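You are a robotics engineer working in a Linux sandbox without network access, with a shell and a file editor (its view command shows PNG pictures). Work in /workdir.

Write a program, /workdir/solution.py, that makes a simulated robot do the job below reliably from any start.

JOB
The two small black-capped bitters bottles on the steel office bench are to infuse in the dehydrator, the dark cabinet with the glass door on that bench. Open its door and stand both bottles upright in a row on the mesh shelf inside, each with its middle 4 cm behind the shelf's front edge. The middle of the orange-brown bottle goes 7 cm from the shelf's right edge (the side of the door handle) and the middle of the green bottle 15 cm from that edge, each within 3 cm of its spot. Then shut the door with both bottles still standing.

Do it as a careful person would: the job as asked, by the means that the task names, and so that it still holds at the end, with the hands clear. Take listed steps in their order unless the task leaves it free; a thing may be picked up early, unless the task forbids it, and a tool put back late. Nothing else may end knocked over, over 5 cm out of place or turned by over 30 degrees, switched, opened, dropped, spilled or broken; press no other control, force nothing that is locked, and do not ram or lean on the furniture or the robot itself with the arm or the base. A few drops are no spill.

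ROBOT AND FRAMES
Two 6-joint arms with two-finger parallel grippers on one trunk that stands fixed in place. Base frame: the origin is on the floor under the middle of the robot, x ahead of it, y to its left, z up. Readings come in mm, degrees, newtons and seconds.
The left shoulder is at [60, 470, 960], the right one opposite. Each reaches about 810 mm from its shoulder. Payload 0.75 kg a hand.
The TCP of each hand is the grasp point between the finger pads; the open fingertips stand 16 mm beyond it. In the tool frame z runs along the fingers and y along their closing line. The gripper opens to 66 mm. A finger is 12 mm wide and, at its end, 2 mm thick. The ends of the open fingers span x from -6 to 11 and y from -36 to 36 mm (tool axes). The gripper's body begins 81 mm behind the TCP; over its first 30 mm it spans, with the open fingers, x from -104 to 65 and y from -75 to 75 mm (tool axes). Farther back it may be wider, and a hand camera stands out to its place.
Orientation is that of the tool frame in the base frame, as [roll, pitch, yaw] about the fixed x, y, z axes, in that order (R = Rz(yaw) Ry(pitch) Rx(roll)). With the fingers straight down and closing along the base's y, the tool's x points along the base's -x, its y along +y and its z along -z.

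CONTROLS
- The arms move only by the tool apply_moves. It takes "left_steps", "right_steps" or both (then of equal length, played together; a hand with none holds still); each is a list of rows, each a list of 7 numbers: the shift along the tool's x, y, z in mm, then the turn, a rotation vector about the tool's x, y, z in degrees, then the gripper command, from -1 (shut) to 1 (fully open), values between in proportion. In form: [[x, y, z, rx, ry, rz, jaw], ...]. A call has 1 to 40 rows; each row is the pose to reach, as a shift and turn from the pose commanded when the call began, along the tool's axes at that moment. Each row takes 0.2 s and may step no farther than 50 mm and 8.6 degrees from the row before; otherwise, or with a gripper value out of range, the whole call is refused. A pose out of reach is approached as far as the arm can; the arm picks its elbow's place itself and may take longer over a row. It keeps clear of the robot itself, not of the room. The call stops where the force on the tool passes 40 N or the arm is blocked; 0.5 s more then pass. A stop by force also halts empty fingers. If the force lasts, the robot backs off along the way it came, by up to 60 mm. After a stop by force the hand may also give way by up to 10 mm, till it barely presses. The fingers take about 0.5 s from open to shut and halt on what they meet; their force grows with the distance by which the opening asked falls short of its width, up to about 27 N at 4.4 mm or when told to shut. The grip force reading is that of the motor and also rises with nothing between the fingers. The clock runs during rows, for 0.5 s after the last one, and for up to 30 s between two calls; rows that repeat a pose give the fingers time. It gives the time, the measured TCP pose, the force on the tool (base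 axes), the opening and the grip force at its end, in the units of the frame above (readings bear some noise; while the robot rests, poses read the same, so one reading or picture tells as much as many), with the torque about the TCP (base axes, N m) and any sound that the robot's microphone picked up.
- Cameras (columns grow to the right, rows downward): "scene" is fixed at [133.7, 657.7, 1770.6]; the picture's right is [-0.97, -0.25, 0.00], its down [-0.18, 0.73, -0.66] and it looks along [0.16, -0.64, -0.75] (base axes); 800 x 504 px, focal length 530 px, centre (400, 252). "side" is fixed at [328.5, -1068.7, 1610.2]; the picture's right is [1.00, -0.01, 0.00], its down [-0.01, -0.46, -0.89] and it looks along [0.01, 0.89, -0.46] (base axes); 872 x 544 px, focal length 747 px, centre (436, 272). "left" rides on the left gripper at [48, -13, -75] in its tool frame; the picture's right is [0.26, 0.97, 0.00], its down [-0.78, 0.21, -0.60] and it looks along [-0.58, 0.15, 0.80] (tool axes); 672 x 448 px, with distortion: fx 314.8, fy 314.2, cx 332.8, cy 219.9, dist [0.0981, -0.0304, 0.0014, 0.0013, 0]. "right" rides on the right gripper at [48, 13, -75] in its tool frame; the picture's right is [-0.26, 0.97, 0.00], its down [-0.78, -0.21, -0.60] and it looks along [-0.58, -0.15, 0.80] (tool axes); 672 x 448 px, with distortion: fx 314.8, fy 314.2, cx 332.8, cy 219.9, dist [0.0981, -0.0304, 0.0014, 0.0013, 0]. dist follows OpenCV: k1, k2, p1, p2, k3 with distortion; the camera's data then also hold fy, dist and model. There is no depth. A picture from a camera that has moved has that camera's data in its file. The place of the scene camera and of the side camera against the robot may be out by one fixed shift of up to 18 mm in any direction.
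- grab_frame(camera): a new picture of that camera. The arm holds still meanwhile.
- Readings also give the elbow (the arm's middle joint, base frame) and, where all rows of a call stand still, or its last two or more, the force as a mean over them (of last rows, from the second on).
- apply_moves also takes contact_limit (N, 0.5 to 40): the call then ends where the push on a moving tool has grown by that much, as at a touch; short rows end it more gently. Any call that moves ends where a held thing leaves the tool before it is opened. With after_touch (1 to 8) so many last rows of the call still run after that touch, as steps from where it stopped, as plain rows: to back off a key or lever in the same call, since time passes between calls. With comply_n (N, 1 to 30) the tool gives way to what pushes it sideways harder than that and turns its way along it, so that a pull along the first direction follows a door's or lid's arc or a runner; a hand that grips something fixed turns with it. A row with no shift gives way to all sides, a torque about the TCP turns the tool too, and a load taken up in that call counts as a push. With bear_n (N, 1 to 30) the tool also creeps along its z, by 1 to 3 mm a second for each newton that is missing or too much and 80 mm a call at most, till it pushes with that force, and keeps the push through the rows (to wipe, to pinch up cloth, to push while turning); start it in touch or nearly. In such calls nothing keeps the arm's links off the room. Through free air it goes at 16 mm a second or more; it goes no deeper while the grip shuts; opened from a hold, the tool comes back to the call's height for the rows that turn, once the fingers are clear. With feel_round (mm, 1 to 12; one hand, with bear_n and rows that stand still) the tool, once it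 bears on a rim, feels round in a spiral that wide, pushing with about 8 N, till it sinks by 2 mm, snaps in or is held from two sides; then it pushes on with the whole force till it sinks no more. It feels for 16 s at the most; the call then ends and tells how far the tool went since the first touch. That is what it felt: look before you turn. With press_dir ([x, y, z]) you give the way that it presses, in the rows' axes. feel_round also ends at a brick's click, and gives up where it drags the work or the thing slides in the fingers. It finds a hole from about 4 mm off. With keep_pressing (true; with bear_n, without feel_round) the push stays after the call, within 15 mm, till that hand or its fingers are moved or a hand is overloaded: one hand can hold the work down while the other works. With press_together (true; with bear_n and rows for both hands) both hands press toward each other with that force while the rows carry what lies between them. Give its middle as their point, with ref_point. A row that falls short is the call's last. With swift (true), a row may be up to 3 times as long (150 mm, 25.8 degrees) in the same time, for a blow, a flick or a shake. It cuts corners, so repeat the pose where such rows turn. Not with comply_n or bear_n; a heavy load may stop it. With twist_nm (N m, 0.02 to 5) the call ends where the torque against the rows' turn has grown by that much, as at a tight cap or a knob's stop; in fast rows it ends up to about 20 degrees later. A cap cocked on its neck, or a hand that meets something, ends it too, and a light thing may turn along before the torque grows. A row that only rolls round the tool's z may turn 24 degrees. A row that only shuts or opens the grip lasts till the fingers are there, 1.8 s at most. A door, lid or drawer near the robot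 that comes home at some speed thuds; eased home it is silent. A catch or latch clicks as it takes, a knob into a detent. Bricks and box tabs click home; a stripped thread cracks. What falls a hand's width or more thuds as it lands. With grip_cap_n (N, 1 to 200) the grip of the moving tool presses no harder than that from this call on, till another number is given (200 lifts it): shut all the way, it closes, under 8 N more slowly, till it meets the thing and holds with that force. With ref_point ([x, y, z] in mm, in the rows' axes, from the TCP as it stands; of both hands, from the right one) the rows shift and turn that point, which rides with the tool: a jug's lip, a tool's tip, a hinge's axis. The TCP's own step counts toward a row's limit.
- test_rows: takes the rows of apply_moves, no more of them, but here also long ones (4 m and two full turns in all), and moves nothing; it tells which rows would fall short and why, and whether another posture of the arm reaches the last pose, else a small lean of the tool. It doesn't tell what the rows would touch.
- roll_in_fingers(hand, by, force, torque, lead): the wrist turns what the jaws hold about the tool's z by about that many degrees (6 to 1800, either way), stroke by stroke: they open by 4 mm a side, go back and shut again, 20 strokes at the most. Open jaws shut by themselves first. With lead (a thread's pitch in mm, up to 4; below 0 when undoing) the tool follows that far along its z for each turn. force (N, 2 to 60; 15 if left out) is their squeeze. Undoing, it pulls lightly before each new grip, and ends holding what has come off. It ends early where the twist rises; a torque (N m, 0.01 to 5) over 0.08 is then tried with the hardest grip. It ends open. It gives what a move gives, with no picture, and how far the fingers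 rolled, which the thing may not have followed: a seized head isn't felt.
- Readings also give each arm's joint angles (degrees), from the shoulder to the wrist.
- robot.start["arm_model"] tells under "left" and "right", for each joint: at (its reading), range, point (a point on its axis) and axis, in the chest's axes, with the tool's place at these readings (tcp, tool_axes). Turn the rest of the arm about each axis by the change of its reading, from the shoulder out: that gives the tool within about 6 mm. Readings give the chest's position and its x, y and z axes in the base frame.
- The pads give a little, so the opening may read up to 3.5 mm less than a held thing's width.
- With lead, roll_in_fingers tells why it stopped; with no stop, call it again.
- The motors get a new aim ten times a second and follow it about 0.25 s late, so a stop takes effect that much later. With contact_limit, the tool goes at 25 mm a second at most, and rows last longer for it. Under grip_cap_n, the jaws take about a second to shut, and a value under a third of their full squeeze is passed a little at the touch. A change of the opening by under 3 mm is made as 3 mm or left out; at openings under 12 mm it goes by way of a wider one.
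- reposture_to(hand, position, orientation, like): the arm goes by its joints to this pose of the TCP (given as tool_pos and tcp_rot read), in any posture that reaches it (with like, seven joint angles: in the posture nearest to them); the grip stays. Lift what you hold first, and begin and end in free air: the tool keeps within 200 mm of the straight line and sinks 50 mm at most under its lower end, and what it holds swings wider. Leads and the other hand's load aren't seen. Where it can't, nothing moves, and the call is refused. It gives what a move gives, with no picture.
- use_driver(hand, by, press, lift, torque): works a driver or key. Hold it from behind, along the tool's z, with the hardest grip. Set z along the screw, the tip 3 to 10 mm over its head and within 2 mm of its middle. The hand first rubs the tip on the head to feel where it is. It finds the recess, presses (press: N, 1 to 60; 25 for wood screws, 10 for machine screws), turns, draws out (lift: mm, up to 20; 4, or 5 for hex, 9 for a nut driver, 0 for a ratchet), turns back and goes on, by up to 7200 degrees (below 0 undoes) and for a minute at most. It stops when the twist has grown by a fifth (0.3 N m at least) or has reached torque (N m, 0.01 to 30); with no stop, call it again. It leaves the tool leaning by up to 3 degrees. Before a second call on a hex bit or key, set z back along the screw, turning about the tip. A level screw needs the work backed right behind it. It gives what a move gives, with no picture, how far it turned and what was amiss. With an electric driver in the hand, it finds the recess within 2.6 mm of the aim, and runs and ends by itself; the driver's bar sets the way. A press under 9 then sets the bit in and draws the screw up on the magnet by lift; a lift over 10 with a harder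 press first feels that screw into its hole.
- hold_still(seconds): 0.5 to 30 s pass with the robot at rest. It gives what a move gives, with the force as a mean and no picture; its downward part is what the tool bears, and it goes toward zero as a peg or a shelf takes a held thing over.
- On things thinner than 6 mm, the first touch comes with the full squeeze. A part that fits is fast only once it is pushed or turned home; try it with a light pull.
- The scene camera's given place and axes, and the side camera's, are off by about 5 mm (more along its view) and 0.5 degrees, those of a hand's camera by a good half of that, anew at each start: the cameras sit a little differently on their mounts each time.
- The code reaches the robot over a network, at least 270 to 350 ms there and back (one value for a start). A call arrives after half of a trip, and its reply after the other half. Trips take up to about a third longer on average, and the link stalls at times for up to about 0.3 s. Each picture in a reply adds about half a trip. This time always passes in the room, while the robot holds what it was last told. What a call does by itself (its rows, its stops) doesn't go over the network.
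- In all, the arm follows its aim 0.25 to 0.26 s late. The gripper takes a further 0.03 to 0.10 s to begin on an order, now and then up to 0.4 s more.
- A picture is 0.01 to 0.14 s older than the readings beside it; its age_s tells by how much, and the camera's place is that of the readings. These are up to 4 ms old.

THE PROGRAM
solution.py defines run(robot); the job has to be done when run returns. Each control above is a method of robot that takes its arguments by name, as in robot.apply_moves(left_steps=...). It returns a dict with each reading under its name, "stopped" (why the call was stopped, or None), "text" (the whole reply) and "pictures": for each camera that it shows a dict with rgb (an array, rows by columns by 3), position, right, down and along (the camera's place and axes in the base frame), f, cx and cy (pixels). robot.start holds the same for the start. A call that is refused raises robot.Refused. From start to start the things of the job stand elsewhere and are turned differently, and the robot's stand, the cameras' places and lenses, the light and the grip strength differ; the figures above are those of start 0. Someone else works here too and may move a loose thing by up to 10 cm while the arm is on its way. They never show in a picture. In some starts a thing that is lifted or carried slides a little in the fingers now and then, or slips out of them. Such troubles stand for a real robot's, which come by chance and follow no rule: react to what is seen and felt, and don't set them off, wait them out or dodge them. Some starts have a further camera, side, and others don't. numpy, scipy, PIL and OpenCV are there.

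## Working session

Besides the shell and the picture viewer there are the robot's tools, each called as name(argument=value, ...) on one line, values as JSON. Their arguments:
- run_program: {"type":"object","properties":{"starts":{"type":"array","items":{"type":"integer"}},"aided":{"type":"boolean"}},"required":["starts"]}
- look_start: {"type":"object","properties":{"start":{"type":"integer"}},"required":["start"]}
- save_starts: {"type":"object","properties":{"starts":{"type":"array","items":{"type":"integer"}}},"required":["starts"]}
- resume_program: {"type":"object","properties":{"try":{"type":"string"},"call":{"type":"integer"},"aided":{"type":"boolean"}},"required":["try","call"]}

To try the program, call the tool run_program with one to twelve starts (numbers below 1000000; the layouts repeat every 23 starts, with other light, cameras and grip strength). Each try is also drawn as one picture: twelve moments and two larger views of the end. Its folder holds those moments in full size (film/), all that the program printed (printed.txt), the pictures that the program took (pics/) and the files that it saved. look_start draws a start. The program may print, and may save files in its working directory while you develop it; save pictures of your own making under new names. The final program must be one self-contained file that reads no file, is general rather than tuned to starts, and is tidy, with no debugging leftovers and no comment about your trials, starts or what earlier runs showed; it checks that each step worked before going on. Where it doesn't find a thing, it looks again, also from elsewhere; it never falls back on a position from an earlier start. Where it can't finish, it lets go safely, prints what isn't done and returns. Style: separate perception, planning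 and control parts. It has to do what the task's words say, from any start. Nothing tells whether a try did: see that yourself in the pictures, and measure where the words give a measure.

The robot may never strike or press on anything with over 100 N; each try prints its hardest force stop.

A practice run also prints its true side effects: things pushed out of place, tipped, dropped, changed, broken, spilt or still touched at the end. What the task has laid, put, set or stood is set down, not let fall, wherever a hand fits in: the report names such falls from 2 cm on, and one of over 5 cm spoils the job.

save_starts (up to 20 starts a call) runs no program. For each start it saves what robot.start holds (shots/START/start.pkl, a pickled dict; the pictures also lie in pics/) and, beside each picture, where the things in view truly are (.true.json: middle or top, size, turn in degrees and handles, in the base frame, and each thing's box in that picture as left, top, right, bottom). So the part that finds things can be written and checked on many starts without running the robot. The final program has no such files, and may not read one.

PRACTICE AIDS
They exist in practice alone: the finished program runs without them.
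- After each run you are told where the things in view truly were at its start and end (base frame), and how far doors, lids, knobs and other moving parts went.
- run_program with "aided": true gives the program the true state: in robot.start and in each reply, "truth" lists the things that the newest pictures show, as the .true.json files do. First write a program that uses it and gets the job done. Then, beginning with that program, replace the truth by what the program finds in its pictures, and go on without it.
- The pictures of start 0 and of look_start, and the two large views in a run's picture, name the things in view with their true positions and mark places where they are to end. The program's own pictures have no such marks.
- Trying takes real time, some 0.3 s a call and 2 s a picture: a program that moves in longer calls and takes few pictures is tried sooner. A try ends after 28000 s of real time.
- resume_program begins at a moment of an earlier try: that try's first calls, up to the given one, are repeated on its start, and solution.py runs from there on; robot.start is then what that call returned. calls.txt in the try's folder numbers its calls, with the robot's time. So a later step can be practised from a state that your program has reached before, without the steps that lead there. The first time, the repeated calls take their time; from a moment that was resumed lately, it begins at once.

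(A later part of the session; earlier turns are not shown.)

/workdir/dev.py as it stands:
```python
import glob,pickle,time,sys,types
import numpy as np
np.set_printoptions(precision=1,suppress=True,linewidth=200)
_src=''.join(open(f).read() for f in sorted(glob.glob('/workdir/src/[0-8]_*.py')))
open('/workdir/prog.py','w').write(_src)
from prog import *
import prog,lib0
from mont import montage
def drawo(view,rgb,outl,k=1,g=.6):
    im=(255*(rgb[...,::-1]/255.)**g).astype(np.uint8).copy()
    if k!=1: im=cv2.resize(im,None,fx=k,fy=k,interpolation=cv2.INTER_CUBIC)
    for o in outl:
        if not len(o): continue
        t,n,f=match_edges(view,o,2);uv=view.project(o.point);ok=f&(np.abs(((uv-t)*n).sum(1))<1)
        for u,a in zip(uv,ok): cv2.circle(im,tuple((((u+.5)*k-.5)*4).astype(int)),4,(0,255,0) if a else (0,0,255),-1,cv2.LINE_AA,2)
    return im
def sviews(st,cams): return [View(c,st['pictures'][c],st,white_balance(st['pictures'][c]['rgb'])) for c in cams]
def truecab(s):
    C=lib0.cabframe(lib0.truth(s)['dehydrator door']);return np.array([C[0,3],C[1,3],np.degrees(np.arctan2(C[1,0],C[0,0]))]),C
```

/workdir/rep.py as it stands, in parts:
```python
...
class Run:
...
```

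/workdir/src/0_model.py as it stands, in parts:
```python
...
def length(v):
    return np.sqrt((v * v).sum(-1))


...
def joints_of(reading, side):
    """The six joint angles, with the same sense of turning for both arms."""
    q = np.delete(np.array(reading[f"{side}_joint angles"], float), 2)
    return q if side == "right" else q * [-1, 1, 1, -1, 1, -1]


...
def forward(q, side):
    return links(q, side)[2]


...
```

```bash
cd /workdir && grep -v "^      miss" runs/007_start3/trace.txt | cut -c1-190 | sed -n '/#97 /,$p' | grep -v "see right 0/\|TRUE\|spot s.*False$" | cut -c1-170 | sed -n '22,175p'
```

```text
SET_DOWN
  #118 t=203 r n=5 way [ -24.4 -397.1  155.6  -49.9   -6. ] lag [0.03, -0.32, 0.32, -0.24, 0.13, 0.1] F [1.8, 3.8, 1.6] w 26.2  
  #119 t=206 r n=10 way [ -23.9 -395.2  134.1  -49.7   -6.1] lag [-0.07, -0.47, 0.59, 0.01, 0.09, 0.68] F [5.2, 7.4, 7.2] w 26.2  
RELEASE
  #120 t=207 r n=1 way [ -23.9 -395.2  134.1  -49.7   -6.1] lag [0.0, -1.54, -0.28, -0.21, 0.06, 0.2] F [-7.9, -7.6, -4.3] w 26.2  
  #121 jaw 54 -> 54.2 way [ -23.1 -395.6  134.4  -49.8   -6. ]  
  #122 t=211 r n=9 way [ -54.1 -355.4  137.   -49.7   -5.6] lag [0.09, -0.67, 0.25, -0.07, 0.36, 0.27] F [-10.5, -16.9, 1.0] w 54.2  
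LOCATE ('green', 'orange')
  #123 see scene 210/347 door 72.7
    spot scene orange False (array([-155. , -419.4,    0.3]), array([0., 0., 1.]))
  #124 see side 85/123 door 72.6
    spot side green False (array([ -40.8, -379.2,   -0.3]), array([0., 0., 1.]))
SHELVE green
PICK_UP green
  #125 jaw 66 -> 65.9 way [ -54.1 -355.2  137.1  -49.7   -5.6]  
  #126 t=219 r n=4 way [ -86.3 -325.1  130.2  -50.    -9.7] lag [0.26, -0.39, -0.75, -0.63, 0.41, -0.26] F [-9.0, -19.0, 2.7] w 65.9  
    standing green (array([ -38.6, -377.3,   -5.3]), 'by', array([ 2.3,  1.9, -4.9])) [0.6, 0.74]
  #128 t=222 r n=7 way [ -60.  -351.5  120.1  -50.4  -10. ] lag [-0.23, -3.15, 0.56, -0.66, -0.39, 0.54] F [10.9, 19.3, -6.2] w 65.9  
  #129 t=223 r n=3 way [ -59.6 -352.4  122.9  -50.1  -10.2] lag [-0.13, -2.75, 0.26, -0.36, -0.29, -0.14] F [11.1, 19.7, -6.3] w 65.9  
    standing green (array([ -38.7, -377.9,   -4.9]), 'by', array([-0.2, -0.6,  0.3])) [0.68, 0.69]
  #131 t=226 r n=7 way [ -37.1 -380.1  126.5  -50.   -10. ] lag [-0.07, -2.23, 0.03, -0.32, -0.01, 0.34] F [11.7, 17.3, -5.9] w 65.9  
  #132 jaw 0 -> 28.4 way [ -37.3 -380.6  126.1  -49.7  -10.2]  
    held green (array([ -39.6, -379.5,   -3.6]), array([ 0., -0.]), 'by', array([-0.9, -1.6,  1.4]), 'tool', array([-0.8, -1. , -2.3])) [0.68, 0.66]
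BRING [ -39.6 -379.5   18.   -50. ] 8.0
  #134 t=230 r n=5 way [ -37.5 -380.6  149.5  -49.6  -10.4] lag [-0.17, -3.09, -0.95, -0.68, 0.33, -0.47] F [-0.6, -1.0, -11.6] w 28.4  
    held green (array([ -38.1, -378.9,   19.6]), array([-0.7, -0.3]), 'by', array([ 0. , -0.2, -0.3]), 'tool', array([-0.5, -1.1, -2.1])) [0.66, 0.68]
CARRY [ -62.  -163.    18.     7.5]
BRING [ -52.8 -369.    19.5  -52.6] 16.0
  #136 t=233 r n=4 way [ -52.2 -371.1  153.5  -52.5  -10. ] lag [0.08, -0.2, -1.15, -0.6, 0.46, 0.03] F [-10.7, -17.2, 0.4] w 28.4  
  #137 t=235 r n=3 way [ -52.  -370.7  151.7  -52.6   -9.9] lag [0.04, -0.5, -0.85, -0.8, 0.36, -0.07] F [-4.9, -8.9, 0.5] w 28.4  
    held green (array([ -53.6, -367.2,   21.1]), array([-0.3, -0.6]), 'by', array([-0.1,  1. , -0.7]), 'tool', array([ 0.1, -0.6, -3.1])) [0.61, 0.64]
BRING [ -66.5 -333.9   19.5  -50.1] 16.0
  #139 t=238 r n=5 way [ -63.9 -335.4  148.   -50.1  -10.4] lag [0.16, -1.33, -0.55, -0.91, 0.33, -0.29] F [-11.4, -19.3, -1.6] w 28.4  
    held green (array([ -64.7, -333.6,   18.4]), array([-0.4, -0.1]), 'by', array([ 0.8, -0.4,  1.1]), 'tool', array([-0.8, -0.2, -2.1])) [0.67, 0.66]
BRING [ -64.5 -248.3   18.7  -21.3] 16.0
  #141 t=241 r n=10 way [ -62.2 -249.8  149.4  -21.6  -10. ] lag [0.18, -3.69, 0.28, -1.28, 0.03, 0.46] F [10.7, 22.0, -8.9] w 28.4  
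    held green (array([ -65.5, -248. ,   19.3]), array([ 0.1, -0.3]), 'by', array([-1. ,  0.6, -0.5]), 'tool', array([-0.5, -0. , -3.3])) [0.74, 0.73]
BRING [ -62.  -163.    18.     7.5] 16.0
  #143 t=245 r n=10 way [ -60.4 -165.1  152.8    7.3  -10.6] lag [-0.25, -3.56, -0.7, -0.84, -0.18, 0.16] F [5.7, 15.8, -9.8] w 28.4  
  #144 t=246 r n=3 way [ -57.8 -162.2  149.7    7.7  -10.6] lag [-0.05, -1.33, -0.83, -0.39, 0.22, -0.14] F [-10.4, -19.0, -0.2] w 28.4  
  #145 see right 22/33 door 72.7 [-1.6  0.9  2.2] [ 0.2  0.2 -0.1 -2.   0.3 -0.7]
    held green (array([ -61.7, -160.9,   21.6]), array([-0.8, -0.3]), 'by', array([-0.8,  0.1, -0.1]), 'tool', array([-0.5,  0.2, -4.1])) [0.76, 0.77]
  #146 t=249 r n=3 way [ -56.5 -163.3  146.5    7.6  -10. ] lag [-0.0, -1.33, -0.39, -0.46, 0.47, -0.16] F [1.8, 6.0, 0.3] w 28.4  
BRING [ -62.  -163.   104.     7.5] 8.0
  #147 t=252 r n=13 way [ -56.9 -165.9  237.5    7.1  -10.4] lag [-0.0, -3.95, -1.15, -0.62, -0.14, -0.1] F [-0.1, 0.6, -11.8] w 28.4  
  #148 t=254 r n=3 way [ -58.1 -163.1  235.1    7.5  -10. ] lag [-0.06, -1.12, -0.91, -0.92, 0.16, 0.19] F [-6.5, -12.7, -2.5] w 28.4  
    held green (array([ -62.8, -162.2,  104.2]), array([ 0.2, -0.4]), 'by', array([-0.1,  0.4, -0.7]), 'tool', array([ 0.2,  0.6, -4.3])) [0.79, 0.77]
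BRING [ -36.  -163.   104.     7.5] 8.0
  #150 t=257 r n=6 way [ -33.  -162.4  232.1    7.4  -10. ] lag [-0.37, -1.53, -1.17, -1.12, -0.22, 0.1] F [-12.3, -19.8, -4.4] w 28.4  
  #151 t=258 r n=3 way [ -32.3 -162.8  239.6    7.7  -10.8] lag [-0.17, -3.88, -0.87, -0.52, 0.18, 0.19] F [6.7, 13.1, -7.5] w 28.4  
  #152 t=260 r n=3 way [ -30.9 -165.2  232.     7.6  -10. ] lag [0.03, -2.47, -0.93, -0.28, 0.27, -0.66] F [5.5, 12.3, -1.2] w 28.4  
  #153 t=261 r n=3 way [ -30.9 -163.8  233.9    7.5  -10.1] lag [0.11, -1.33, -1.17, -0.58, 0.36, 0.1] F [-10.0, -20.3, -4.4] w 28.4  
    held green (array([ -36. , -163.5,  103.5]), array([ 0.1, -0. ]), 'by', array([-0.5,  0.1,  0.4]), 'tool', array([-0.4,  0.7, -4.7])) [0.78, 0.79]
BRING [   1.3 -163.   104.     7.5] 8.0
  #155 t=264 r n=7 way [   5.4 -162.9  233.1    7.5  -10. ] lag [-0.29, -1.45, -1.13, -0.77, -0.1, -0.08] F [-14.3, -21.8, -5.6] w 28.4  
    held green (array([   0.9, -162.4,  103.1]), array([ 0.2, -0.4]), 'by', array([ 0.9, -0.6,  0.5]), 'tool', array([-0.7,  0. , -3.8])) [0.78, 0.78]
BRING [  38.7 -163.   104.     7.5] 8.0
  #157 t=267 r n=7 way [  41.6 -162.6  233.7    7.4  -10.2] lag [-0.29, -1.46, -1.21, -0.48, -0.26, 0.05] F [-17.8, -23.3, -6.0] w 28.4  
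    held green (array([  37.7, -162.2,  102.7]), array([-0. , -0.2]), 'by', array([-0.1,  0.5, -0.9]), 'tool', array([ 0.2,  0.5, -4. ])) [0.79, 0.79]
BRING [  76.  -163.   104.     7.5] 8.0
  #159 t=270 r n=7 way [  80.8 -163.2  234.2    7.6  -10.2] lag [-0.09, -1.67, -1.0, -0.43, 0.11, -0.13] F [-21.4, -26.0, -5.2] w 28.4  
    held green (array([  76.2, -162.1,  103.2]), array([ 0. , -0.3]), 'by', array([-0.5,  0.4, -0.1]), 'tool', array([ 0.2,  1. , -4.5])) [0.8, 0.82]
BRING [  76.  -163.   104.     7.5] 8.0
  #161 t=272 r n=3 way [  81.  -162.5  230.     7.7   -9.9] lag [-0.16, -4.04, -0.75, -0.32, 0.19, -0.23] F [22.1, 27.8, -3.3] w 28.4  
  #162 t=274 r n=3 way [  80.1 -164.6  241.1    7.5  -10.4] lag [-0.16, -4.79, -0.45, -0.92, 0.28, 0.67] F [18.4, 22.2, -6.9] w 28.4  
  #163 t=275 r n=3 way [  80.7 -165.8  240.8    7.3  -10.8] lag [-0.06, -2.36, 0.02, -0.56, 0.14, 0.31] F [4.0, 4.0, 0.5] w 28.4  
  #164 t=277 r n=3 way [  82.5 -164.1  226.4    7.2   -9.7] lag [0.02, -2.06, -0.48, -0.42, -0.04, 0.11] F [-13.5, -17.3, -2.4] w 28.4  
  #165 t=278 r n=4 way [  80.1 -164.8  242.1    7.5  -10.4] lag [-0.05, -4.79, 0.01, -1.23, 0.06, 0.57] F [11.3, 13.8, -10.0] w 28.4  
    held green (array([  75.9, -162.8,  110.3]), array([-0.1, -0.9]), 'by', array([-0. , -0.4, -0.8]), 'tool', array([ 1. ,  0.6, -4.7])) [0.83, 0.83]
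  #167 t=281 r n=3 way [  79.9 -161.3  234.1    7.9  -10.3] lag [-0.13, -1.63, -0.38, -0.4, 0.28, -0.17] F [3.0, 2.3, 2.2] w 28.3  
SET_DOWN
  #168 t=283 r n=6 way [  80.6 -160.8  205.8    7.8  -10.2] lag [-0.04, -1.7, 0.18, -1.14, 0.38, 0.5] F [3.3, 4.0, 3.2] w 28.3  
  #169 t=285 r n=8 way [  78.  -160.8  192.4    8.   -11.4] lag [-0.14, -0.96, -0.38, 0.32, 0.15, 0.0] F [13.3, 13.8, 7.0] w 28.3  
RELEASE
  #170 t=286 r n=1 way [  77.9 -160.7  191.9    8.   -11.4] lag [0.0, -2.36, -0.64, -0.06, 0.05, -0.1] F [-4.5, -5.6, -1.8] w 28.3  
  #171 jaw 54 -> 54.3 way [  78.  -160.8  191.6    8.   -11.3]  
  #172 t=292 r n=18 way [ -50.1 -177.9  188.2    8.1  -11.1] lag [-0.09, -3.28, -0.31, -0.14, -0.02, -0.34] F [11.6, 18.7, -3.3] w 54.3  
  #173 see right 27/43 door 72.7 [ 0.2 -0.2 -0.8] [ 0.2  0.5 -0.1 -2.3  0.7 -0.6]
    standing green (array([  75.2, -160. ,   61.5]), 'by', array([-1. ,  0.9, -2.5])) [0.45, 0.62]
LOCATE ('green', 'orange')
  #174 see scene 190/328 door 72.6
    spot scene orange False (array([-154.2, -418.9,    0.4]), array([0., 0., 1.]))
  #175 see side 96/138 door 72.6
  #176 t=299 r n=9 way [-121.6 -231.9  251.3   20.2   34.9] lag [0.02, -2.66, -0.88, -0.23, 0.31, 0.3] F [-0.3, 1.0, -9.0] w 54.3  
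  #177 see right 75/103 door 72.7 [-0.9  2.4  0.4] [ 0.3  0.6 -0.5 -1.6  0.7 -0.8]
    spot right green False (array([  71.4, -160.4,   64.7]), array([0., 0., 1.]))
SHELVE orange
PICK_UP orange
  #178 jaw 66 -> 65.9 way [-121.9 -230.5  252.9   20.3   35.3]  
  #179 t=306 r n=15 way [-224.8 -413.4  126.1   -5.1   -9.3] lag [0.02, -0.57, 0.01, -0.6, 0.66, 0.15] F [-0.6, 2.3, 5.9] w 65.9  
  #180 t=308 r n=3 way [-225.6 -413.6  128.5   -5.1  -10. ] lag [0.08, -1.7, -0.54, -0.4, 0.21, -0.19] F [1.7, 0.1, -7.7] w 65.9  
    standing orange (array([-155.5, -416.9,   -2.1]), 'by', array([-1.3,  2. , -2.5])) [0.75, 0.83]
  #182 t=311 r n=7 way [-187.9 -414.3  130.8   -5.   -10.3] lag [-0.1, 0.1, -0.68, -0.12, -0.09, 0.44] F [-6.1, -8.8, 3.5] w 65.9  
    standing orange (array([-154.7, -416.8,   -2.6]), 'by', array([ 0.8,  0.1, -0.5])) [0.77, 0.8]
  #184 t=314 r n=7 way [-152.8 -417.   129.1   -5.1  -10.3] lag [-0.19, -0.32, -0.55, -0.43, -0.3, -0.23] F [-7.7, -9.1, 3.8] w 65.9  
  #185 jaw 0 -> 29.8 way [-152.1 -416.4  128.8   -5.   -10.1]  
    held orange (array([-153.4, -416.9,   -2.6]), array([0., 0.]), 'by', array([ 1.3, -0.1,  0. ]), 'tool', array([ 1.1, -0.7, -1.5])) [0.81, 0.81]
BRING [-153.4 -416.9   18.    -5. ] 8.0
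  #187 t=318 r n=5 way [-152.3 -415.3  148.8   -5.3  -10.3] lag [-0.13, -2.73, -0.85, -0.5, -0.21, -0.46] F [-0.1, -1.6, -14.0] w 29.7  
  #188 see right 25/37 door 72.7 [ 0.2 -0.6 -0.6] [ 0.3  0.6 -0.5 -1.4  0.6 -0.7]
    held orange (array([-153.4, -416.4,   -1.3]), array([0. , 0.3]), 'by', array([  0.1,   0.7, -18.2]), 'tool', array([19.1, -0. , -4.6])) [0.75, 0.77]
!! SETBACK the orange bottle has slid in the fingers
LET_GO
PUT_BACK
  #189 see right 28/45 door 72.7 [0.2 0.1 0.1] [ 0.3  0.6 -0.6 -1.3  0.6 -0.7]
    held orange (array([-152.9, -415.6,   -1.1]), array([0. , 0.2]), 'by', array([0.3, 0.3, 0.2]), 'tool', array([19. ,  0.3, -4.3])) [0.76, 0.78]
  #190 t=322 r n=5 way [-152.3 -414.3  169.4   -5.1  -10.2] lag [-0.19, -2.39, -0.5, -0.68, 0.21, 0.4] F [-0.7, -0.1, -15.3] w 29.7  
SET_DOWN
  #191 t=323 r n=4 way [-151.8 -413.2  157.6   -4.6   -9.8] lag [0.02, -0.62, -0.22, -0.38, 1.13, 0.09] F [0.2, 2.6, 4.3] w 29.7  
  #192 t=326 r n=8 way [-153.  -415.1  146.4   -5.   -11.4] lag [0.02, 0.37, 0.03, 0.09, -0.06, 0.4] F [2.9, -0.5, 11.6] w 29.7  
RELEASE
  #193 t=327 r n=1 way [-153.4 -414.6  146.1   -5.   -11.4] lag [-0.1, -1.21, -0.3, -0.13, 0.02, -0.1] F [4.2, 4.1, -3.3] w 29.7  
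  #194 jaw 54 -> 53.8 way [-153.5 -415.2  146.8   -5.1  -11.5]  
  #195 t=332 r n=9 way [-202.7 -411.2  144.7   -5.   -11.4] lag [0.09, -1.85, -0.03, 0.04, 0.2, -0.39] F [5.7, 9.0, -7.6] w 53.8  
LOCATE ('green', 'orange')
  #196 see scene 216/347 door 72.7
    spot scene orange False (array([-155.6, -417.8,    0. ]), array([0., 0., 1.]))
  #197 see side 103/149 door 72.6
  #198 t=338 r n=12 way [-215.9 -325.1  253.2   30.1   34.6] lag [-0.31, -0.15, -0.88, -0.0, 0.17, -0.24] F [-5.4, -9.9, -9.7] w 53.8  
  #199 see right 158/208 door 72.7 [ 0.3 -0.3 -0.7] [ 0.3  0.6 -0.5 -1.4  0.6 -0.7]
    spot right green False (array([  67.6, -163.3,   65.5]), array([0., 0., 1.]))
SHELVE orange
PICK_UP orange
  #200 jaw 66 -> 65.7 way [-215.4 -325.4  253.1   30.    34.7]  
  #201 t=346 r n=13 way [-226.8 -413.2  130.2   -5.4   -9.7] lag [0.02, 0.06, 0.11, -0.61, 0.47, 0.88] F [0.9, 2.8, 6.3] w 65.7  
    standing orange (array([-155.1, -415.7,   -3.6]), 'by', array([ 0.5,  2.1, -3.6])) [0.73, 0.79]
  #203 t=349 r n=7 way [-186.9 -414.   126.3   -4.9   -9.9] lag [0.06, -0.09, -0.92, -0.14, 0.25, 0.03] F [-5.7, -9.2, 3.2] w 65.7  
    standing orange (array([-154.2, -415.6,   -3.6]), 'by', array([0.9, 0.1, 0. ])) [0.82, 0.83]
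  #205 t=352 r n=7 way [-152.2 -416.   126.6   -5.1  -10.1] lag [-0.14, -0.46, -0.68, -0.36, -0.2, 0.11] F [-6.8, -9.9, 3.8] w 65.7  
  #206 jaw 0 -> 29.7 way [-151.1 -415.1  127.5   -4.9  -10.4]  
    held orange (array([-153.3, -415.5,   -3.2]), array([-0., -0.]), 'by', array([0.9, 0.1, 0.4]), 'tool', array([ 0.4, -0.6, -2.3])) [0.83, 0.82]
BRING [-153.3 -415.5   18.    -5. ] 8.0
  #208 t=357 r n=5 way [-151.2 -416.3  149.9   -5.1  -10.8] lag [0.01, -2.35, -1.12, -0.06, -0.12, -0.6] F [-1.0, -2.2, -15.6] w 29.7  
  #209 see right 26/37 door 72.7 [0.2 0.3 0.1] [ 0.3  0.6 -0.6 -1.4  0.6 -0.6]
    held orange (array([-151.8, -415.5,   19.6]), array([-0.4, -0.2]), 'by', array([0.4, 0.4, 0.4]), 'tool', array([ 0. , -0.1, -1.8])) [0.81, 0.8]
CARRY [ -62. -256.   18.   -5.]
BRING [-107.  -336.3   18.8   -5. ] 16.0
  #210 t=360 r n=8 way [-106.3 -333.8  146.5   -4.9  -10.4] lag [-0.44, -1.34, -0.84, -0.42, -0.04, -0.3] F [-7.3, -12.3, -0.3] w 29.7  
  #211 t=361 r n=3 way [-104.6 -335.   151.5   -4.9  -10.4] lag [-0.14, -2.89, -0.5, -0.42, 0.46, 0.1] F [1.6, 4.7, -12.6] w 29.7  
    held orange (array([-106.8, -335. ,   21.4]), array([-0., -0.]), 'by', array([-0.4, -0.1,  0.3]), 'tool', array([-0.3, -0.2, -2.1])) [0.8, 0.79]
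BRING [ -62. -256.   18.   -5.] 16.0
  #213 t=365 r n=8 way [ -59.3 -255.   148.3   -4.9  -10.4] lag [-0.1, -1.09, -0.94, -0.31, 0.28, 0.0] F [-9.6, -15.5, -0.7] w 29.7  
    held orange (array([ -61.2, -255.3,   17.8]), array([-0.1,  0.4]), 'by', array([ 0.1,  0.6, -0.4]), 'tool', array([ 0.1,  0.3, -2.1])) [0.74, 0.7]
BRING [ -62. -256.   96.   -5.] 8.0
  #215 t=369 r n=12 way [ -61.  -257.9  228.5   -5.2  -10.2] lag [-0.21, -3.28, -1.3, -0.89, -0.03, 0.03] F [-0.9, -0.2, -13.1] w 29.7  
  #216 t=370 r n=3 way [ -59.2 -254.7  226.    -4.8  -10.3] lag [-0.11, -1.2, -0.9, -0.93, 0.37, 0.13] F [-9.9, -14.8, -4.0] w 29.7  
    held orange (array([ -61.5, -255.2,   96.2]), array([0.1, 0.4]), 'by', array([-0. , -0.2,  0.8]), 'tool', array([-0.6,  0.1, -2. ])) [0.79, 0.79]
BRING [ -36. -256.   96.   -5.] 8.0
  #218 t=373 r n=6 way [ -35.  -254.1  224.7   -4.9  -10.5] lag [-0.34, -1.28, -1.06, -0.89, -0.06, 0.09] F [-10.9, -16.5, -3.2] w 29.7  
    held orange (array([ -36.7, -255.4,   95.1]), array([-0. ,  0.6]), 'by', array([ 0.2, -0.3,  0.1]), 'tool', array([-0.7, -0.1, -1.7])) [0.79, 0.78]
BRING [   1.3 -256.    96.    -5. ] 8.0
  #220 t=376 r n=7 way [   3.8 -255.9  227.    -5.3  -10.7] lag [-0.1, -1.3, -0.81, -0.87, -0.16, 0.06] F [-13.2, -16.1, -3.6] w 29.7  
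    held orange (array([   2. , -256. ,   96.1]), array([-0.3,  0.3]), 'by', array([-0.6,  0.4, -1.3]), 'tool', array([ 0.5,  0.3, -2.6])) [0.77, 0.74]
BRING [  38.7 -256.    96.    -5. ] 8.0
```

```bash
cd /workdir && cat > t20.py <<'EOF'
from rep import *
for d in ('007_start0','007_start1','007_start3'):
    R=Run(d);print(d)
    for e in R.log:
        if e[1]=='apply_moves':
            r=e[3];F=np.array(r['right_force'])
            if length(F)>26 or r['stopped']: 
                if e[0]<70 or e[0]>110 or d[-1]!='3': print(e[0],joints_of(r,'right'),F,'%.0f'%length(F),r['right_ft_torque'],(r['stopped'] or '')[:20])
EOF
python t20.py
```

```text
007_start0
19 [ 90.4  47.8  44.2 -77.8 102.5  95.2] [ 0.3 32.1  4.3] 32 [-0.08, 0.1, -0.45] 
22 [ 95.8  53.   31.6 -78.2 109.5  89.3] [  5.3 -34.1  -5.1] 35 [0.11, 0.12, 0.4] 
51 [  45.8   37.8   65.6 -114.2   62.7  113.3] [-20.1 -18.3  -4.5] 28 [0.03, -0.27, -0.25] 
53 [  46.2   39.3   62.4 -112.5   62.5  110.8] [-19.2 -20.1  -5.8] 28 [0.02, -0.31, -0.35] 
89 [  51.8   39.8   63.8 -124.4   56.9  121. ] [-18.9 -22.2  -4.3] 29 [0.11, -0.3, -0.26] 
91 [  48.7   46.4   51.6 -122.    52.   116.6] [-23.1 -23.7  -5. ] 33 [0.06, -0.26, -0.33] 
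93 [  48.6   46.1   51.7 -122.1   51.9  116.3] [19.  20.4 -6.6] 29 [0.15, -0.21, -0.27] 
94 [  48.8   45.7   52.4 -122.5   51.8  116.9] [24.5 26.7 -5.6] 37 [0.24, -0.04, -0.29] 
96 [  48.9   45.4   52.7 -122.1   51.8  116.8] [18.8 17.8 -6.4] 27 [-0.2, 0.09, 0.37] 
97 [  48.9   46.3   52.2 -122.5   52.   116.9] [-19.6 -23.7  -3.1] 31 [-0.12, 0.17, 0.35] 
113 [ 96.7  50.9  35.4 -78.3 109.4  91.2] [  4.2 -33.3  -5.9] 34 [0.14, 0.13, 0.38] 
115 [ 94.9  49.7  40.2 -77.8 106.6  93.5] [-4.2 38.1  1.3] 38 [-0.13, -0.14, -0.34] 
007_start1
141 [ 98.5  44.5  32.1 -55.1 107.2  84. ] [  3.7 -28.8  -8.7] 30 [0.21, 0.11, 0.25] 
143 [ 97.2  42.5  39.7 -54.1 103.5  86.8] [-6.7 33.8  5.8] 35 [-0.21, -0.14, -0.25] 
144 [ 97.   42.3  38.3 -53.7 103.5  86.9] [  3.5 -24.6  -7.9] 26 [0.24, -0.08, 0.25] 
145 [ 93.7  40.1  47.4 -52.6  97.8  89.7] [-2.8 31.6  3.8] 32 [-0.2, -0.11, -0.24] 
146 [ 93.6  40.   47.6 -52.5  97.5  89.8] [-2.4 27.6  2.9] 28 [-0.22, -0.17, -0.28] 
007_start3
18 [ 90.6  50.2  39.1 -72.9  96.3  92.2] [ 1.9 27.4  2.9] 28 [-0.09, -0.21, -0.57] 
19 [ 91.2  47.2  44.9 -73.1  86.4  92. ] [ 1.3 33.5  2.5] 34 [-0.1, 0.16, -0.49] 
57 [  46.8   36.6   66.  -112.4   52.   115.7] [-18.2 -18.7  -4. ] 26 [0.0, -0.25, -0.26] 
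60 [  48.9   41.9   55.1 -104.2   50.7  106.4] [-17.  -21.2  -5.3] 28 [-0.11, -0.05, 0.36] 
62 [ 51.   48.9  42.2 -99.1  51.5  98.4] [-19.1 -26.5  -5.9] 33 [-0.1, -0.11, 0.4] 
65 [ 51.   49.2  41.5 -98.8  51.5  98. ] [-20.4 -25.7  -6.3] 33 [-0.07, -0.14, 0.2] 
67 [ 50.8  47.7  44.5 -99.3  51.8  98.6] [-19.3 -23.4  -6. ] 31 [-0.07, -0.16, -0.17] stopped in row 3 (ri
69 [  50.7   46.8   45.5 -100.1   51.8  100.3] [-18.3 -23.3  -5.9] 30 [-0.07, -0.16, -0.06] stopped in row 4 (ri
111 [  53.4   36.    64.9 -107.2   59.   110.1] [-13.  -15.4  -3.9] 21 [0.08, -0.07, -0.31] stopped in row 5 (ri
113 [  53.9   35.6   65.6 -106.7   61.3  110. ] [ -9.5 -11.3  -3.7] 15 [0.1, -0.05, -0.32] stopped in row 5 (ri
115 [  54.2   35.1   66.4 -106.1   63.7  109.3] [-6.2 -6.8 -2.8] 10 [0.09, -0.04, -0.35] stopped in row 6 (ri
141 [ 63.7  40.5  75.7 -99.3  90.4 117.4] [10.7 22.  -8.9] 26 [0.06, -0.06, -0.39] 
155 [  57.6   38.2   63.1 -109.2   54.3  112.8] [-14.3 -21.8  -5.6] 27 [0.03, -0.21, -0.3] 
157 [  54.4   43.4   53.7 -107.8   50.   109.1] [-17.8 -23.3  -6. ] 30 [0.03, -0.19, -0.31] 
159 [  51.1   50.6   40.1 -103.4   44.7  102.4] [-21.4 -26.   -5.2] 34 [0.0, -0.14, -0.34] 
161 [  51.1   50.7   40.5 -103.5   44.6  102.5] [22.1 27.8 -3.3] 36 [0.12, 0.08, -0.33] 
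162 [  51.1   50.2   39.7 -102.9   44.7  101.6] [18.4 22.2 -6.9] 30 [-0.14, -0.25, 0.47] 
224 [  48.    38.5   63.8 -109.3   57.1  112.4] [-18.  -18.5  -4.6] 26 [0.0, -0.21, -0.28] 
226 [  48.8   40.1   60.8 -108.1   57.2  110.5] [-17.  -20.8  -3.7] 27 [-0.15, 0.0, 0.39] 
242 [ 82.1  20.2  48.1 -43.9  99.7  70.1] [ -2.2 -22.9 -15.6] 28 [0.22, 0.04, 0.3] 
245 [ 82.2  20.5  47.4 -44.  100.1  69.9] [ -2.4 -22.2 -15.3] 27 [0.27, -0.07, 0.21] 
247 [ 97.3  47.4  42.2 -73.6  92.7  90.5] [  4.2 -30.1  -4.4] 31 [0.05, 0.14, 0.35] 
253 [ 91.6  46.9  45.9 -73.   86.2  92.6] [  0.2 -28.7  -1.3] 29 [0.08, -0.07, 0.05] 
259 [ 82.4  20.7  47.5 -43.9 100.1  70.5] [ -1.9 -22.4 -16.2] 28 [0.26, -0.24, 0.16] 
```

```bash
cd /workdir && cat > t21.py <<'EOF'
from rep import *
def jac(q,side='right'):
    T=forward(q,side);J=np.zeros((6,6))
    for i in range(6):
        d=np.zeros(6);d[i]=1e-3;T2=forward(q+d,side)
        J[:3,i]=(T2[:3,3]-T[:3,3])/1000/np.radians(1e-3)
        J[3:,i]=Rotation.from_matrix(T2[:3,:3]@T[:3,:3].T).as_rotvec()/np.radians(1e-3)
    return J
if __name__=='__main__':
  np.set_printoptions(precision=2,suppress=True,linewidth=200)
  for d in sys.argv[1:]:
    R=Run(d);print(d);last=None
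    for e in R.log:
        if e[1]=='apply_moves':
            r=e[3];q=joints_of(r,'right');w=np.r_[r['right_force'],r['right_ft_torque']];J=jac(q)
            if last is not None and (e[0]<72 or 150<e[0]<175): print(e[0],q.round(0),'dq',(q-last).round(1),'tau',J.T@w,'%.0f'%length(w[:3]),'lever %.2f'%J[2,1],'STOP'*bool(r['stopped']))
            last=q
EOF
python t21.py 007_start3
```

```text
007_start3
6 [ 68.  -6.  95. -46.  57.  64.] dq [-14.  -26.6  49.5   0.  -43.2  -4.5] tau [ 2.82  0.31 -4.46 -0.63 -3.16 -0.05] 18 lever -0.44 
10 [ 68.  -6.  95. -46.  57.  64.] dq [ 0.  -0.2  0.3 -0.2 -0.2  0. ] tau [ 1.03  0.56 -2.98 -0.42 -2.43  0.08] 13 lever -0.44 
11 [ 60.   9. 105. -86.  56. 110.] dq [ -8.9  15.1  10.1 -40.4  -0.6  46.6] tau [-0.22 -2.41 -1.56 -0.59  0.19  0.01] 5 lever -0.48 
13 [ 57.  11. 103. -87.  54. 110.] dq [-2.3  2.1 -2.  -0.6 -1.8  0.2] tau [-2.14 -1.44  2.79  1.15  2.42  0.04] 15 lever -0.49 
14 [ 53.  16.  99. -89.  51. 111.] dq [-4.4  4.5 -4.2 -2.2 -3.8  0.7] tau [-2.   -0.92  3.16  1.25  2.31  0.06] 16 lever -0.52 
17 [ 53.  16.  99. -89.  50. 111.] dq [ 0.   0.2 -0.4  0.  -0.2 -0.1] tau [-1.61 -1.06  2.7   0.8   1.65 -0.1 ] 14 lever -0.53 
18 [ 91.  50.  39. -73.  96.  92.] dq [ 37.8  34.4 -59.6  16.3  45.8 -18.8] tau [ 3.43  1.   -2.22 -0.83 -4.9   0.1 ] 28 lever -0.55 
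19 [ 91.  47.  45. -73.  86.  92.] dq [ 0.6 -3.   5.8 -0.2 -9.9 -0.2] tau [ 4.75  1.71 -3.   -0.65 -6.15  0.06] 34 lever -0.57 
20 [ 91.  47.  45. -73.  86.  92.] dq [-0.1 -0.1  0.2  0.  -0.1  0. ] tau [-1.14 -0.83  0.52 -0.15  1.7   0.  ] 8 lever -0.57 
21 [ 91.  47.  45. -73.  86.  92.] dq [ 0.   0.  -0.1  0.3  0.   0. ] tau [-0.05  0.53  0.71  0.22  0.74 -0.02] 4 lever -0.57 
22 [ 97.  47.  42. -72.  92.  91.] dq [ 5.8  0.  -2.8  0.5  6.2 -1.1] tau [-2.23  0.77  1.2   0.4   1.15  0.01] 8 lever -0.55 
23 [ 80.   3.  72. -40.  86.  66.] dq [-17.1 -44.   30.2  32.2  -6.  -24.4] tau [0.48 3.19 2.62 1.07 0.2  0.04] 9 lever -0.42 
27 [ 80.   3.  72. -40.  87.  66.] dq [-0.1 -0.2 -0.3  0.3  0.1 -0.2] tau [ 0.71  2.22  0.79  0.52 -0.73  0.02] 5 lever -0.42 
28 [ 60.  45.  71. -88. 112. 115.] dq [-19.6  42.1  -0.9 -48.7  25.8  49. ] tau [-3.65 -2.79  1.5   1.34  3.3  -0.07] 21 lever -0.45 
30 [ 56.  44.  74. -90. 109. 117.] dq [-4.4 -0.5  2.8 -1.3 -3.8  1.8] tau [ 4.03  4.18 -1.1  -0.72 -3.78 -0.07] 22 lever -0.46 
31 [ 56.  44.  74. -90. 109. 117.] dq [ 0.  -0.2  0.2  0.   0.   0.2] tau [ 4.39  4.6  -1.03 -0.8  -4.42 -0.06] 23 lever -0.46 
33 [ 52.  42.  77. -91. 106. 119.] dq [-3.7 -2.   3.1 -1.  -3.1  1.4] tau [ 4.16  4.09 -1.32 -0.95 -3.82 -0.09] 23 lever -0.46 
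34 [ 52.  42.  78. -91. 105. 119.] dq [ 0.  -0.2  0.4 -0.3 -0.1  0.5] tau [ 1.76  0.98 -0.85 -0.83 -1.39  0.03] 9 lever -0.46 
36 [ 52.  40.  77. -92. 105. 116.] dq [ 0.  -2.6 -0.9 -1.   0.  -3. ] tau [ 1.58  5.6   1.52  1.29 -2.   -0.07] 13 lever -0.46 
37 [ 52.  40.  77. -92. 105. 117.] dq [ 0.   0.   0.3  0.2 -0.1  0.4] tau [ 0.2  -0.92 -0.83 -0.77 -0.09  0.06] 4 lever -0.46 
38 [ 52.  40.  77. -92. 105. 116.] dq [-0.1  0.2  0.1  0.   0.  -0.1] tau [-0.39 -0.83  0.01 -0.13  0.65  0.03] 3 lever -0.46 
40 [ 59.  38.  81. -92. 103. 118.] dq [ 7.2 -1.8  4.  -0.6 -2.2  1.8] tau [ 3.24  5.75 -0.05  0.   -3.66 -0.1 ] 21 lever -0.46 
42 [ 59.  38.  81. -93. 103. 118.] dq [ 0.  -0.1  0.1 -0.1 -0.1  0.1] tau [ 0.12  5.12  2.29  1.89 -0.9  -0.05] 11 lever -0.46 
43 [  60.   28.   98. -115.   74.  134.] dq [  1.2  -9.8  16.9 -22.5 -29.2  15.9] tau [ 3.81  6.69  0.47 -0.54 -3.61 -0.02] 21 lever -0.53 
44 [  61.   28.   99. -115.   74.  134.] dq [ 0.3  0.5  0.4  0.3 -0.2  0.1] tau [-1.28 -1.03  0.51  0.36  0.66 -0.01] 6 lever -0.53 
46 [  60.   28.   99. -115.   74.  134.] dq [-0.3  0.   0.  -0.1 -0.1 -0.4] tau [-0.26  4.67  3.24  1.61 -0.94  0.08] 9 lever -0.53 
47 [  60.   20.   94. -111.   69.  123.] dq [  0.   -8.3  -4.7   3.6  -4.6 -11.4] tau [-0.13  6.48  4.65  1.93 -0.8  -0.02] 13 lever -0.53 
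48 [  60.   21.   94. -111.   68.  123.] dq [ 0.   0.7  0.   0.  -0.6  0.2] tau [-1.18 -0.75  0.55  0.38  1.13 -0.08] 5 lever -0.53 
50 [  58.   23.   90. -112.   66.  123.] dq [-2.7  2.1 -3.5 -1.  -2.7 -0.2] tau [-2.18 -1.28  2.77  1.81  2.66  0.13] 19 lever -0.55 
52 [  54.   27.   84. -114.   61.  122.] dq [-4.   4.1 -6.7 -1.3 -4.2 -1.1] tau [-2.65 -1.48  2.71  1.75  2.91  0.13] 21 lever -0.58 
54 [  50.   31.   76. -114.   57.  120.] dq [-3.4  4.2 -7.3 -0.2 -4.4 -1.9] tau [-3.12 -1.24  2.81  1.65  3.08  0.07] 22 lever -0.62 
56 [  50.   31.   76. -113.   56.  119.] dq [-0.4  0.1 -0.9  0.6 -0.7 -0.3] tau [-2.87 -1.55  2.7   1.34  3.16 -0.04] 23 lever -0.62 
57 [  47.   37.   66. -112.   52.  116.] dq [-3.   5.2 -9.5  0.8 -4.3 -3.6] tau [-3.75 -2.04  2.41  1.25  3.7  -0.04] 26 lever -0.65 
59 [  46.   37.   65. -109.   50.  113.] dq [-0.3  0.  -1.   3.4 -1.5 -2.5] tau [-0.89  5.59  4.87  1.65  0.68 -0.04] 14 lever -0.66 
60 [  49.   42.   55. -104.   51.  106.] dq [ 2.4  5.3 -9.9  4.8  0.2 -6.8] tau [-4.47 -0.98  2.71  1.17  3.59 -0.07] 28 lever -0.67 
62 [ 51.  49.  42. -99.  52.  98.] dq [  2.1   7.  -12.9   5.1   0.8  -8. ] tau [-5.9  -1.43  1.97  0.9   4.78 -0.05] 33 lever -0.69 
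65 [ 51.  49.  42. -99.  52.  98.] dq [ 0.   0.3 -0.7  0.3  0.  -0.4] tau [-5.09 -1.25  2.03  0.89  4.84 -0.05] 33 lever -0.69 
67 [ 51.  48.  44. -99.  52.  99.] dq [-0.2 -1.5  3.  -0.5  0.3  0.6] tau [-4.75 -0.99  2.22  0.94  4.74 -0.09] 31 lever -0.69 STOP
69 [  51.   47.   46. -100.   52.  100.] dq [-0.1 -0.9  1.  -0.8  0.   1.7] tau [-5.05 -1.12  2.14  0.95  4.6  -0.08] 30 lever -0.68 STOP
71 [  51.   46.   46. -100.   52.  100.] dq [-0.1 -0.4  0.8 -0.4 -0.2  0.2] tau [-2.33  0.7   1.79  0.67  2.04 -0.05] 15 lever -0.68 STOP
151 [  61.   34.   70. -110.   58.  115.] dq [-0.2 -0.4 -0.3 -0.6 -0.4  0. ] tau [ 2.3   7.16  2.35  0.74 -2.6   0.08] 17 lever -0.62 
152 [  61.   34.   71. -110.   58.  116.] dq [-0.2  0.   1.   0.2  0.   0.9] tau [ 2.59  2.88 -0.28 -0.61 -1.93 -0.09] 14 lever -0.62 
153 [  61.   34.   71. -110.   58.  115.] dq [ 0.1  0.2 -0.7  0.3  0.  -0.9] tau [-4.19 -1.09  2.84  1.51  3.21 -0.06] 23 lever -0.62 
155 [  58.   38.   63. -109.   54.  113.] dq [-3.4  4.3 -7.5  0.5 -4.2 -1.8] tau [-4.04 -0.91  2.97  1.5   3.87 -0.04] 27 lever -0.65 
157 [  54.   43.   54. -108.   50.  109.] dq [-3.2  5.2 -9.4  1.4 -4.3 -3.7] tau [-3.96 -1.05  2.64  1.25  4.2  -0.04] 30 lever -0.68 
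159 [  51.   51.   40. -103.   45.  102.] dq [ -3.3   7.2 -13.6   4.4  -5.3  -6.7] tau [-4.71 -2.16  1.3   0.65  4.84 -0.07] 34 lever -0.71 
161 [  51.   51.   40. -104.   45.  102.] dq [ 0.   0.1  0.4 -0.1 -0.1  0.1] tau [ 4.7   8.25  2.25  0.48 -4.78  0.08] 36 lever -0.71 
162 [  51.   50.   40. -103.   45.  102.] dq [ 0.  -0.5 -0.8  0.6  0.1 -0.9] tau [ 4.15 10.    3.93  0.68 -4.67 -0.09] 30 lever -0.71 
163 [  51.   50.   40. -104.   45.  102.] dq [-0.1  0.   0.3 -0.8  0.2  0.5] tau [ 0.75  0.76  0.07 -0.01 -1.11  0.02] 6 lever -0.71 
164 [  51.   51.   40. -103.   45.  102.] dq [0.  0.8 0.5 0.3 0.1 0.2] tau [-3.25 -1.86  0.61  0.27  3.   -0.11] 22 lever -0.71 
165 [  51.   50.   40. -103.   45.  102.] dq [ 0.1 -0.8 -1.   0.7 -0.3 -0.6] tau [ 2.17 10.19  4.9   1.12 -2.6  -0.14] 20 lever -0.71 
167 [  51.   51.   40. -104.   44.  102.] dq [ 0.1  0.5  0.5 -0.9 -0.2  0.5] tau [-0.1  -0.87 -0.8  -0.15 -0.37  0.04] 4 lever -0.71 
168 [  51.   52.   44. -108.   46.  108.] dq [ 0.   0.9  3.6 -4.   1.4  6.1] tau [ 0.99 -1.39 -1.25 -0.38 -0.91  0.06] 6 lever -0.71 
169 [  51.   52.   47. -112.   47.  113.] dq [ 0.1  0.2  3.  -4.4  1.5  4.8] tau [ 1.66 -2.24 -2.98 -1.12 -2.31 -0.02] 20 lever -0.71 
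170 [  51.   52.   47. -112.   47.  113.] dq [ 0.   0.   0.1 -0.1  0.   0.1] tau [-0.76  0.52  1.02  0.23  0.62 -0.17] 7 lever -0.71 
171 [  51.   52.   47. -112.   47.  113.] dq [0.  0.  0.  0.1 0.  0.1] tau [-0.73  0.7   0.8   0.18  0.31 -0.12] 4 lever -0.71 
172 [  62.   33.   82. -116.   64.  126.] dq [ 10.7 -18.8  35.5  -3.7  16.5  13. ] tau [ 3.06  4.9  -0.62 -1.08 -3.86 -0.09] 22 lever -0.60 
```

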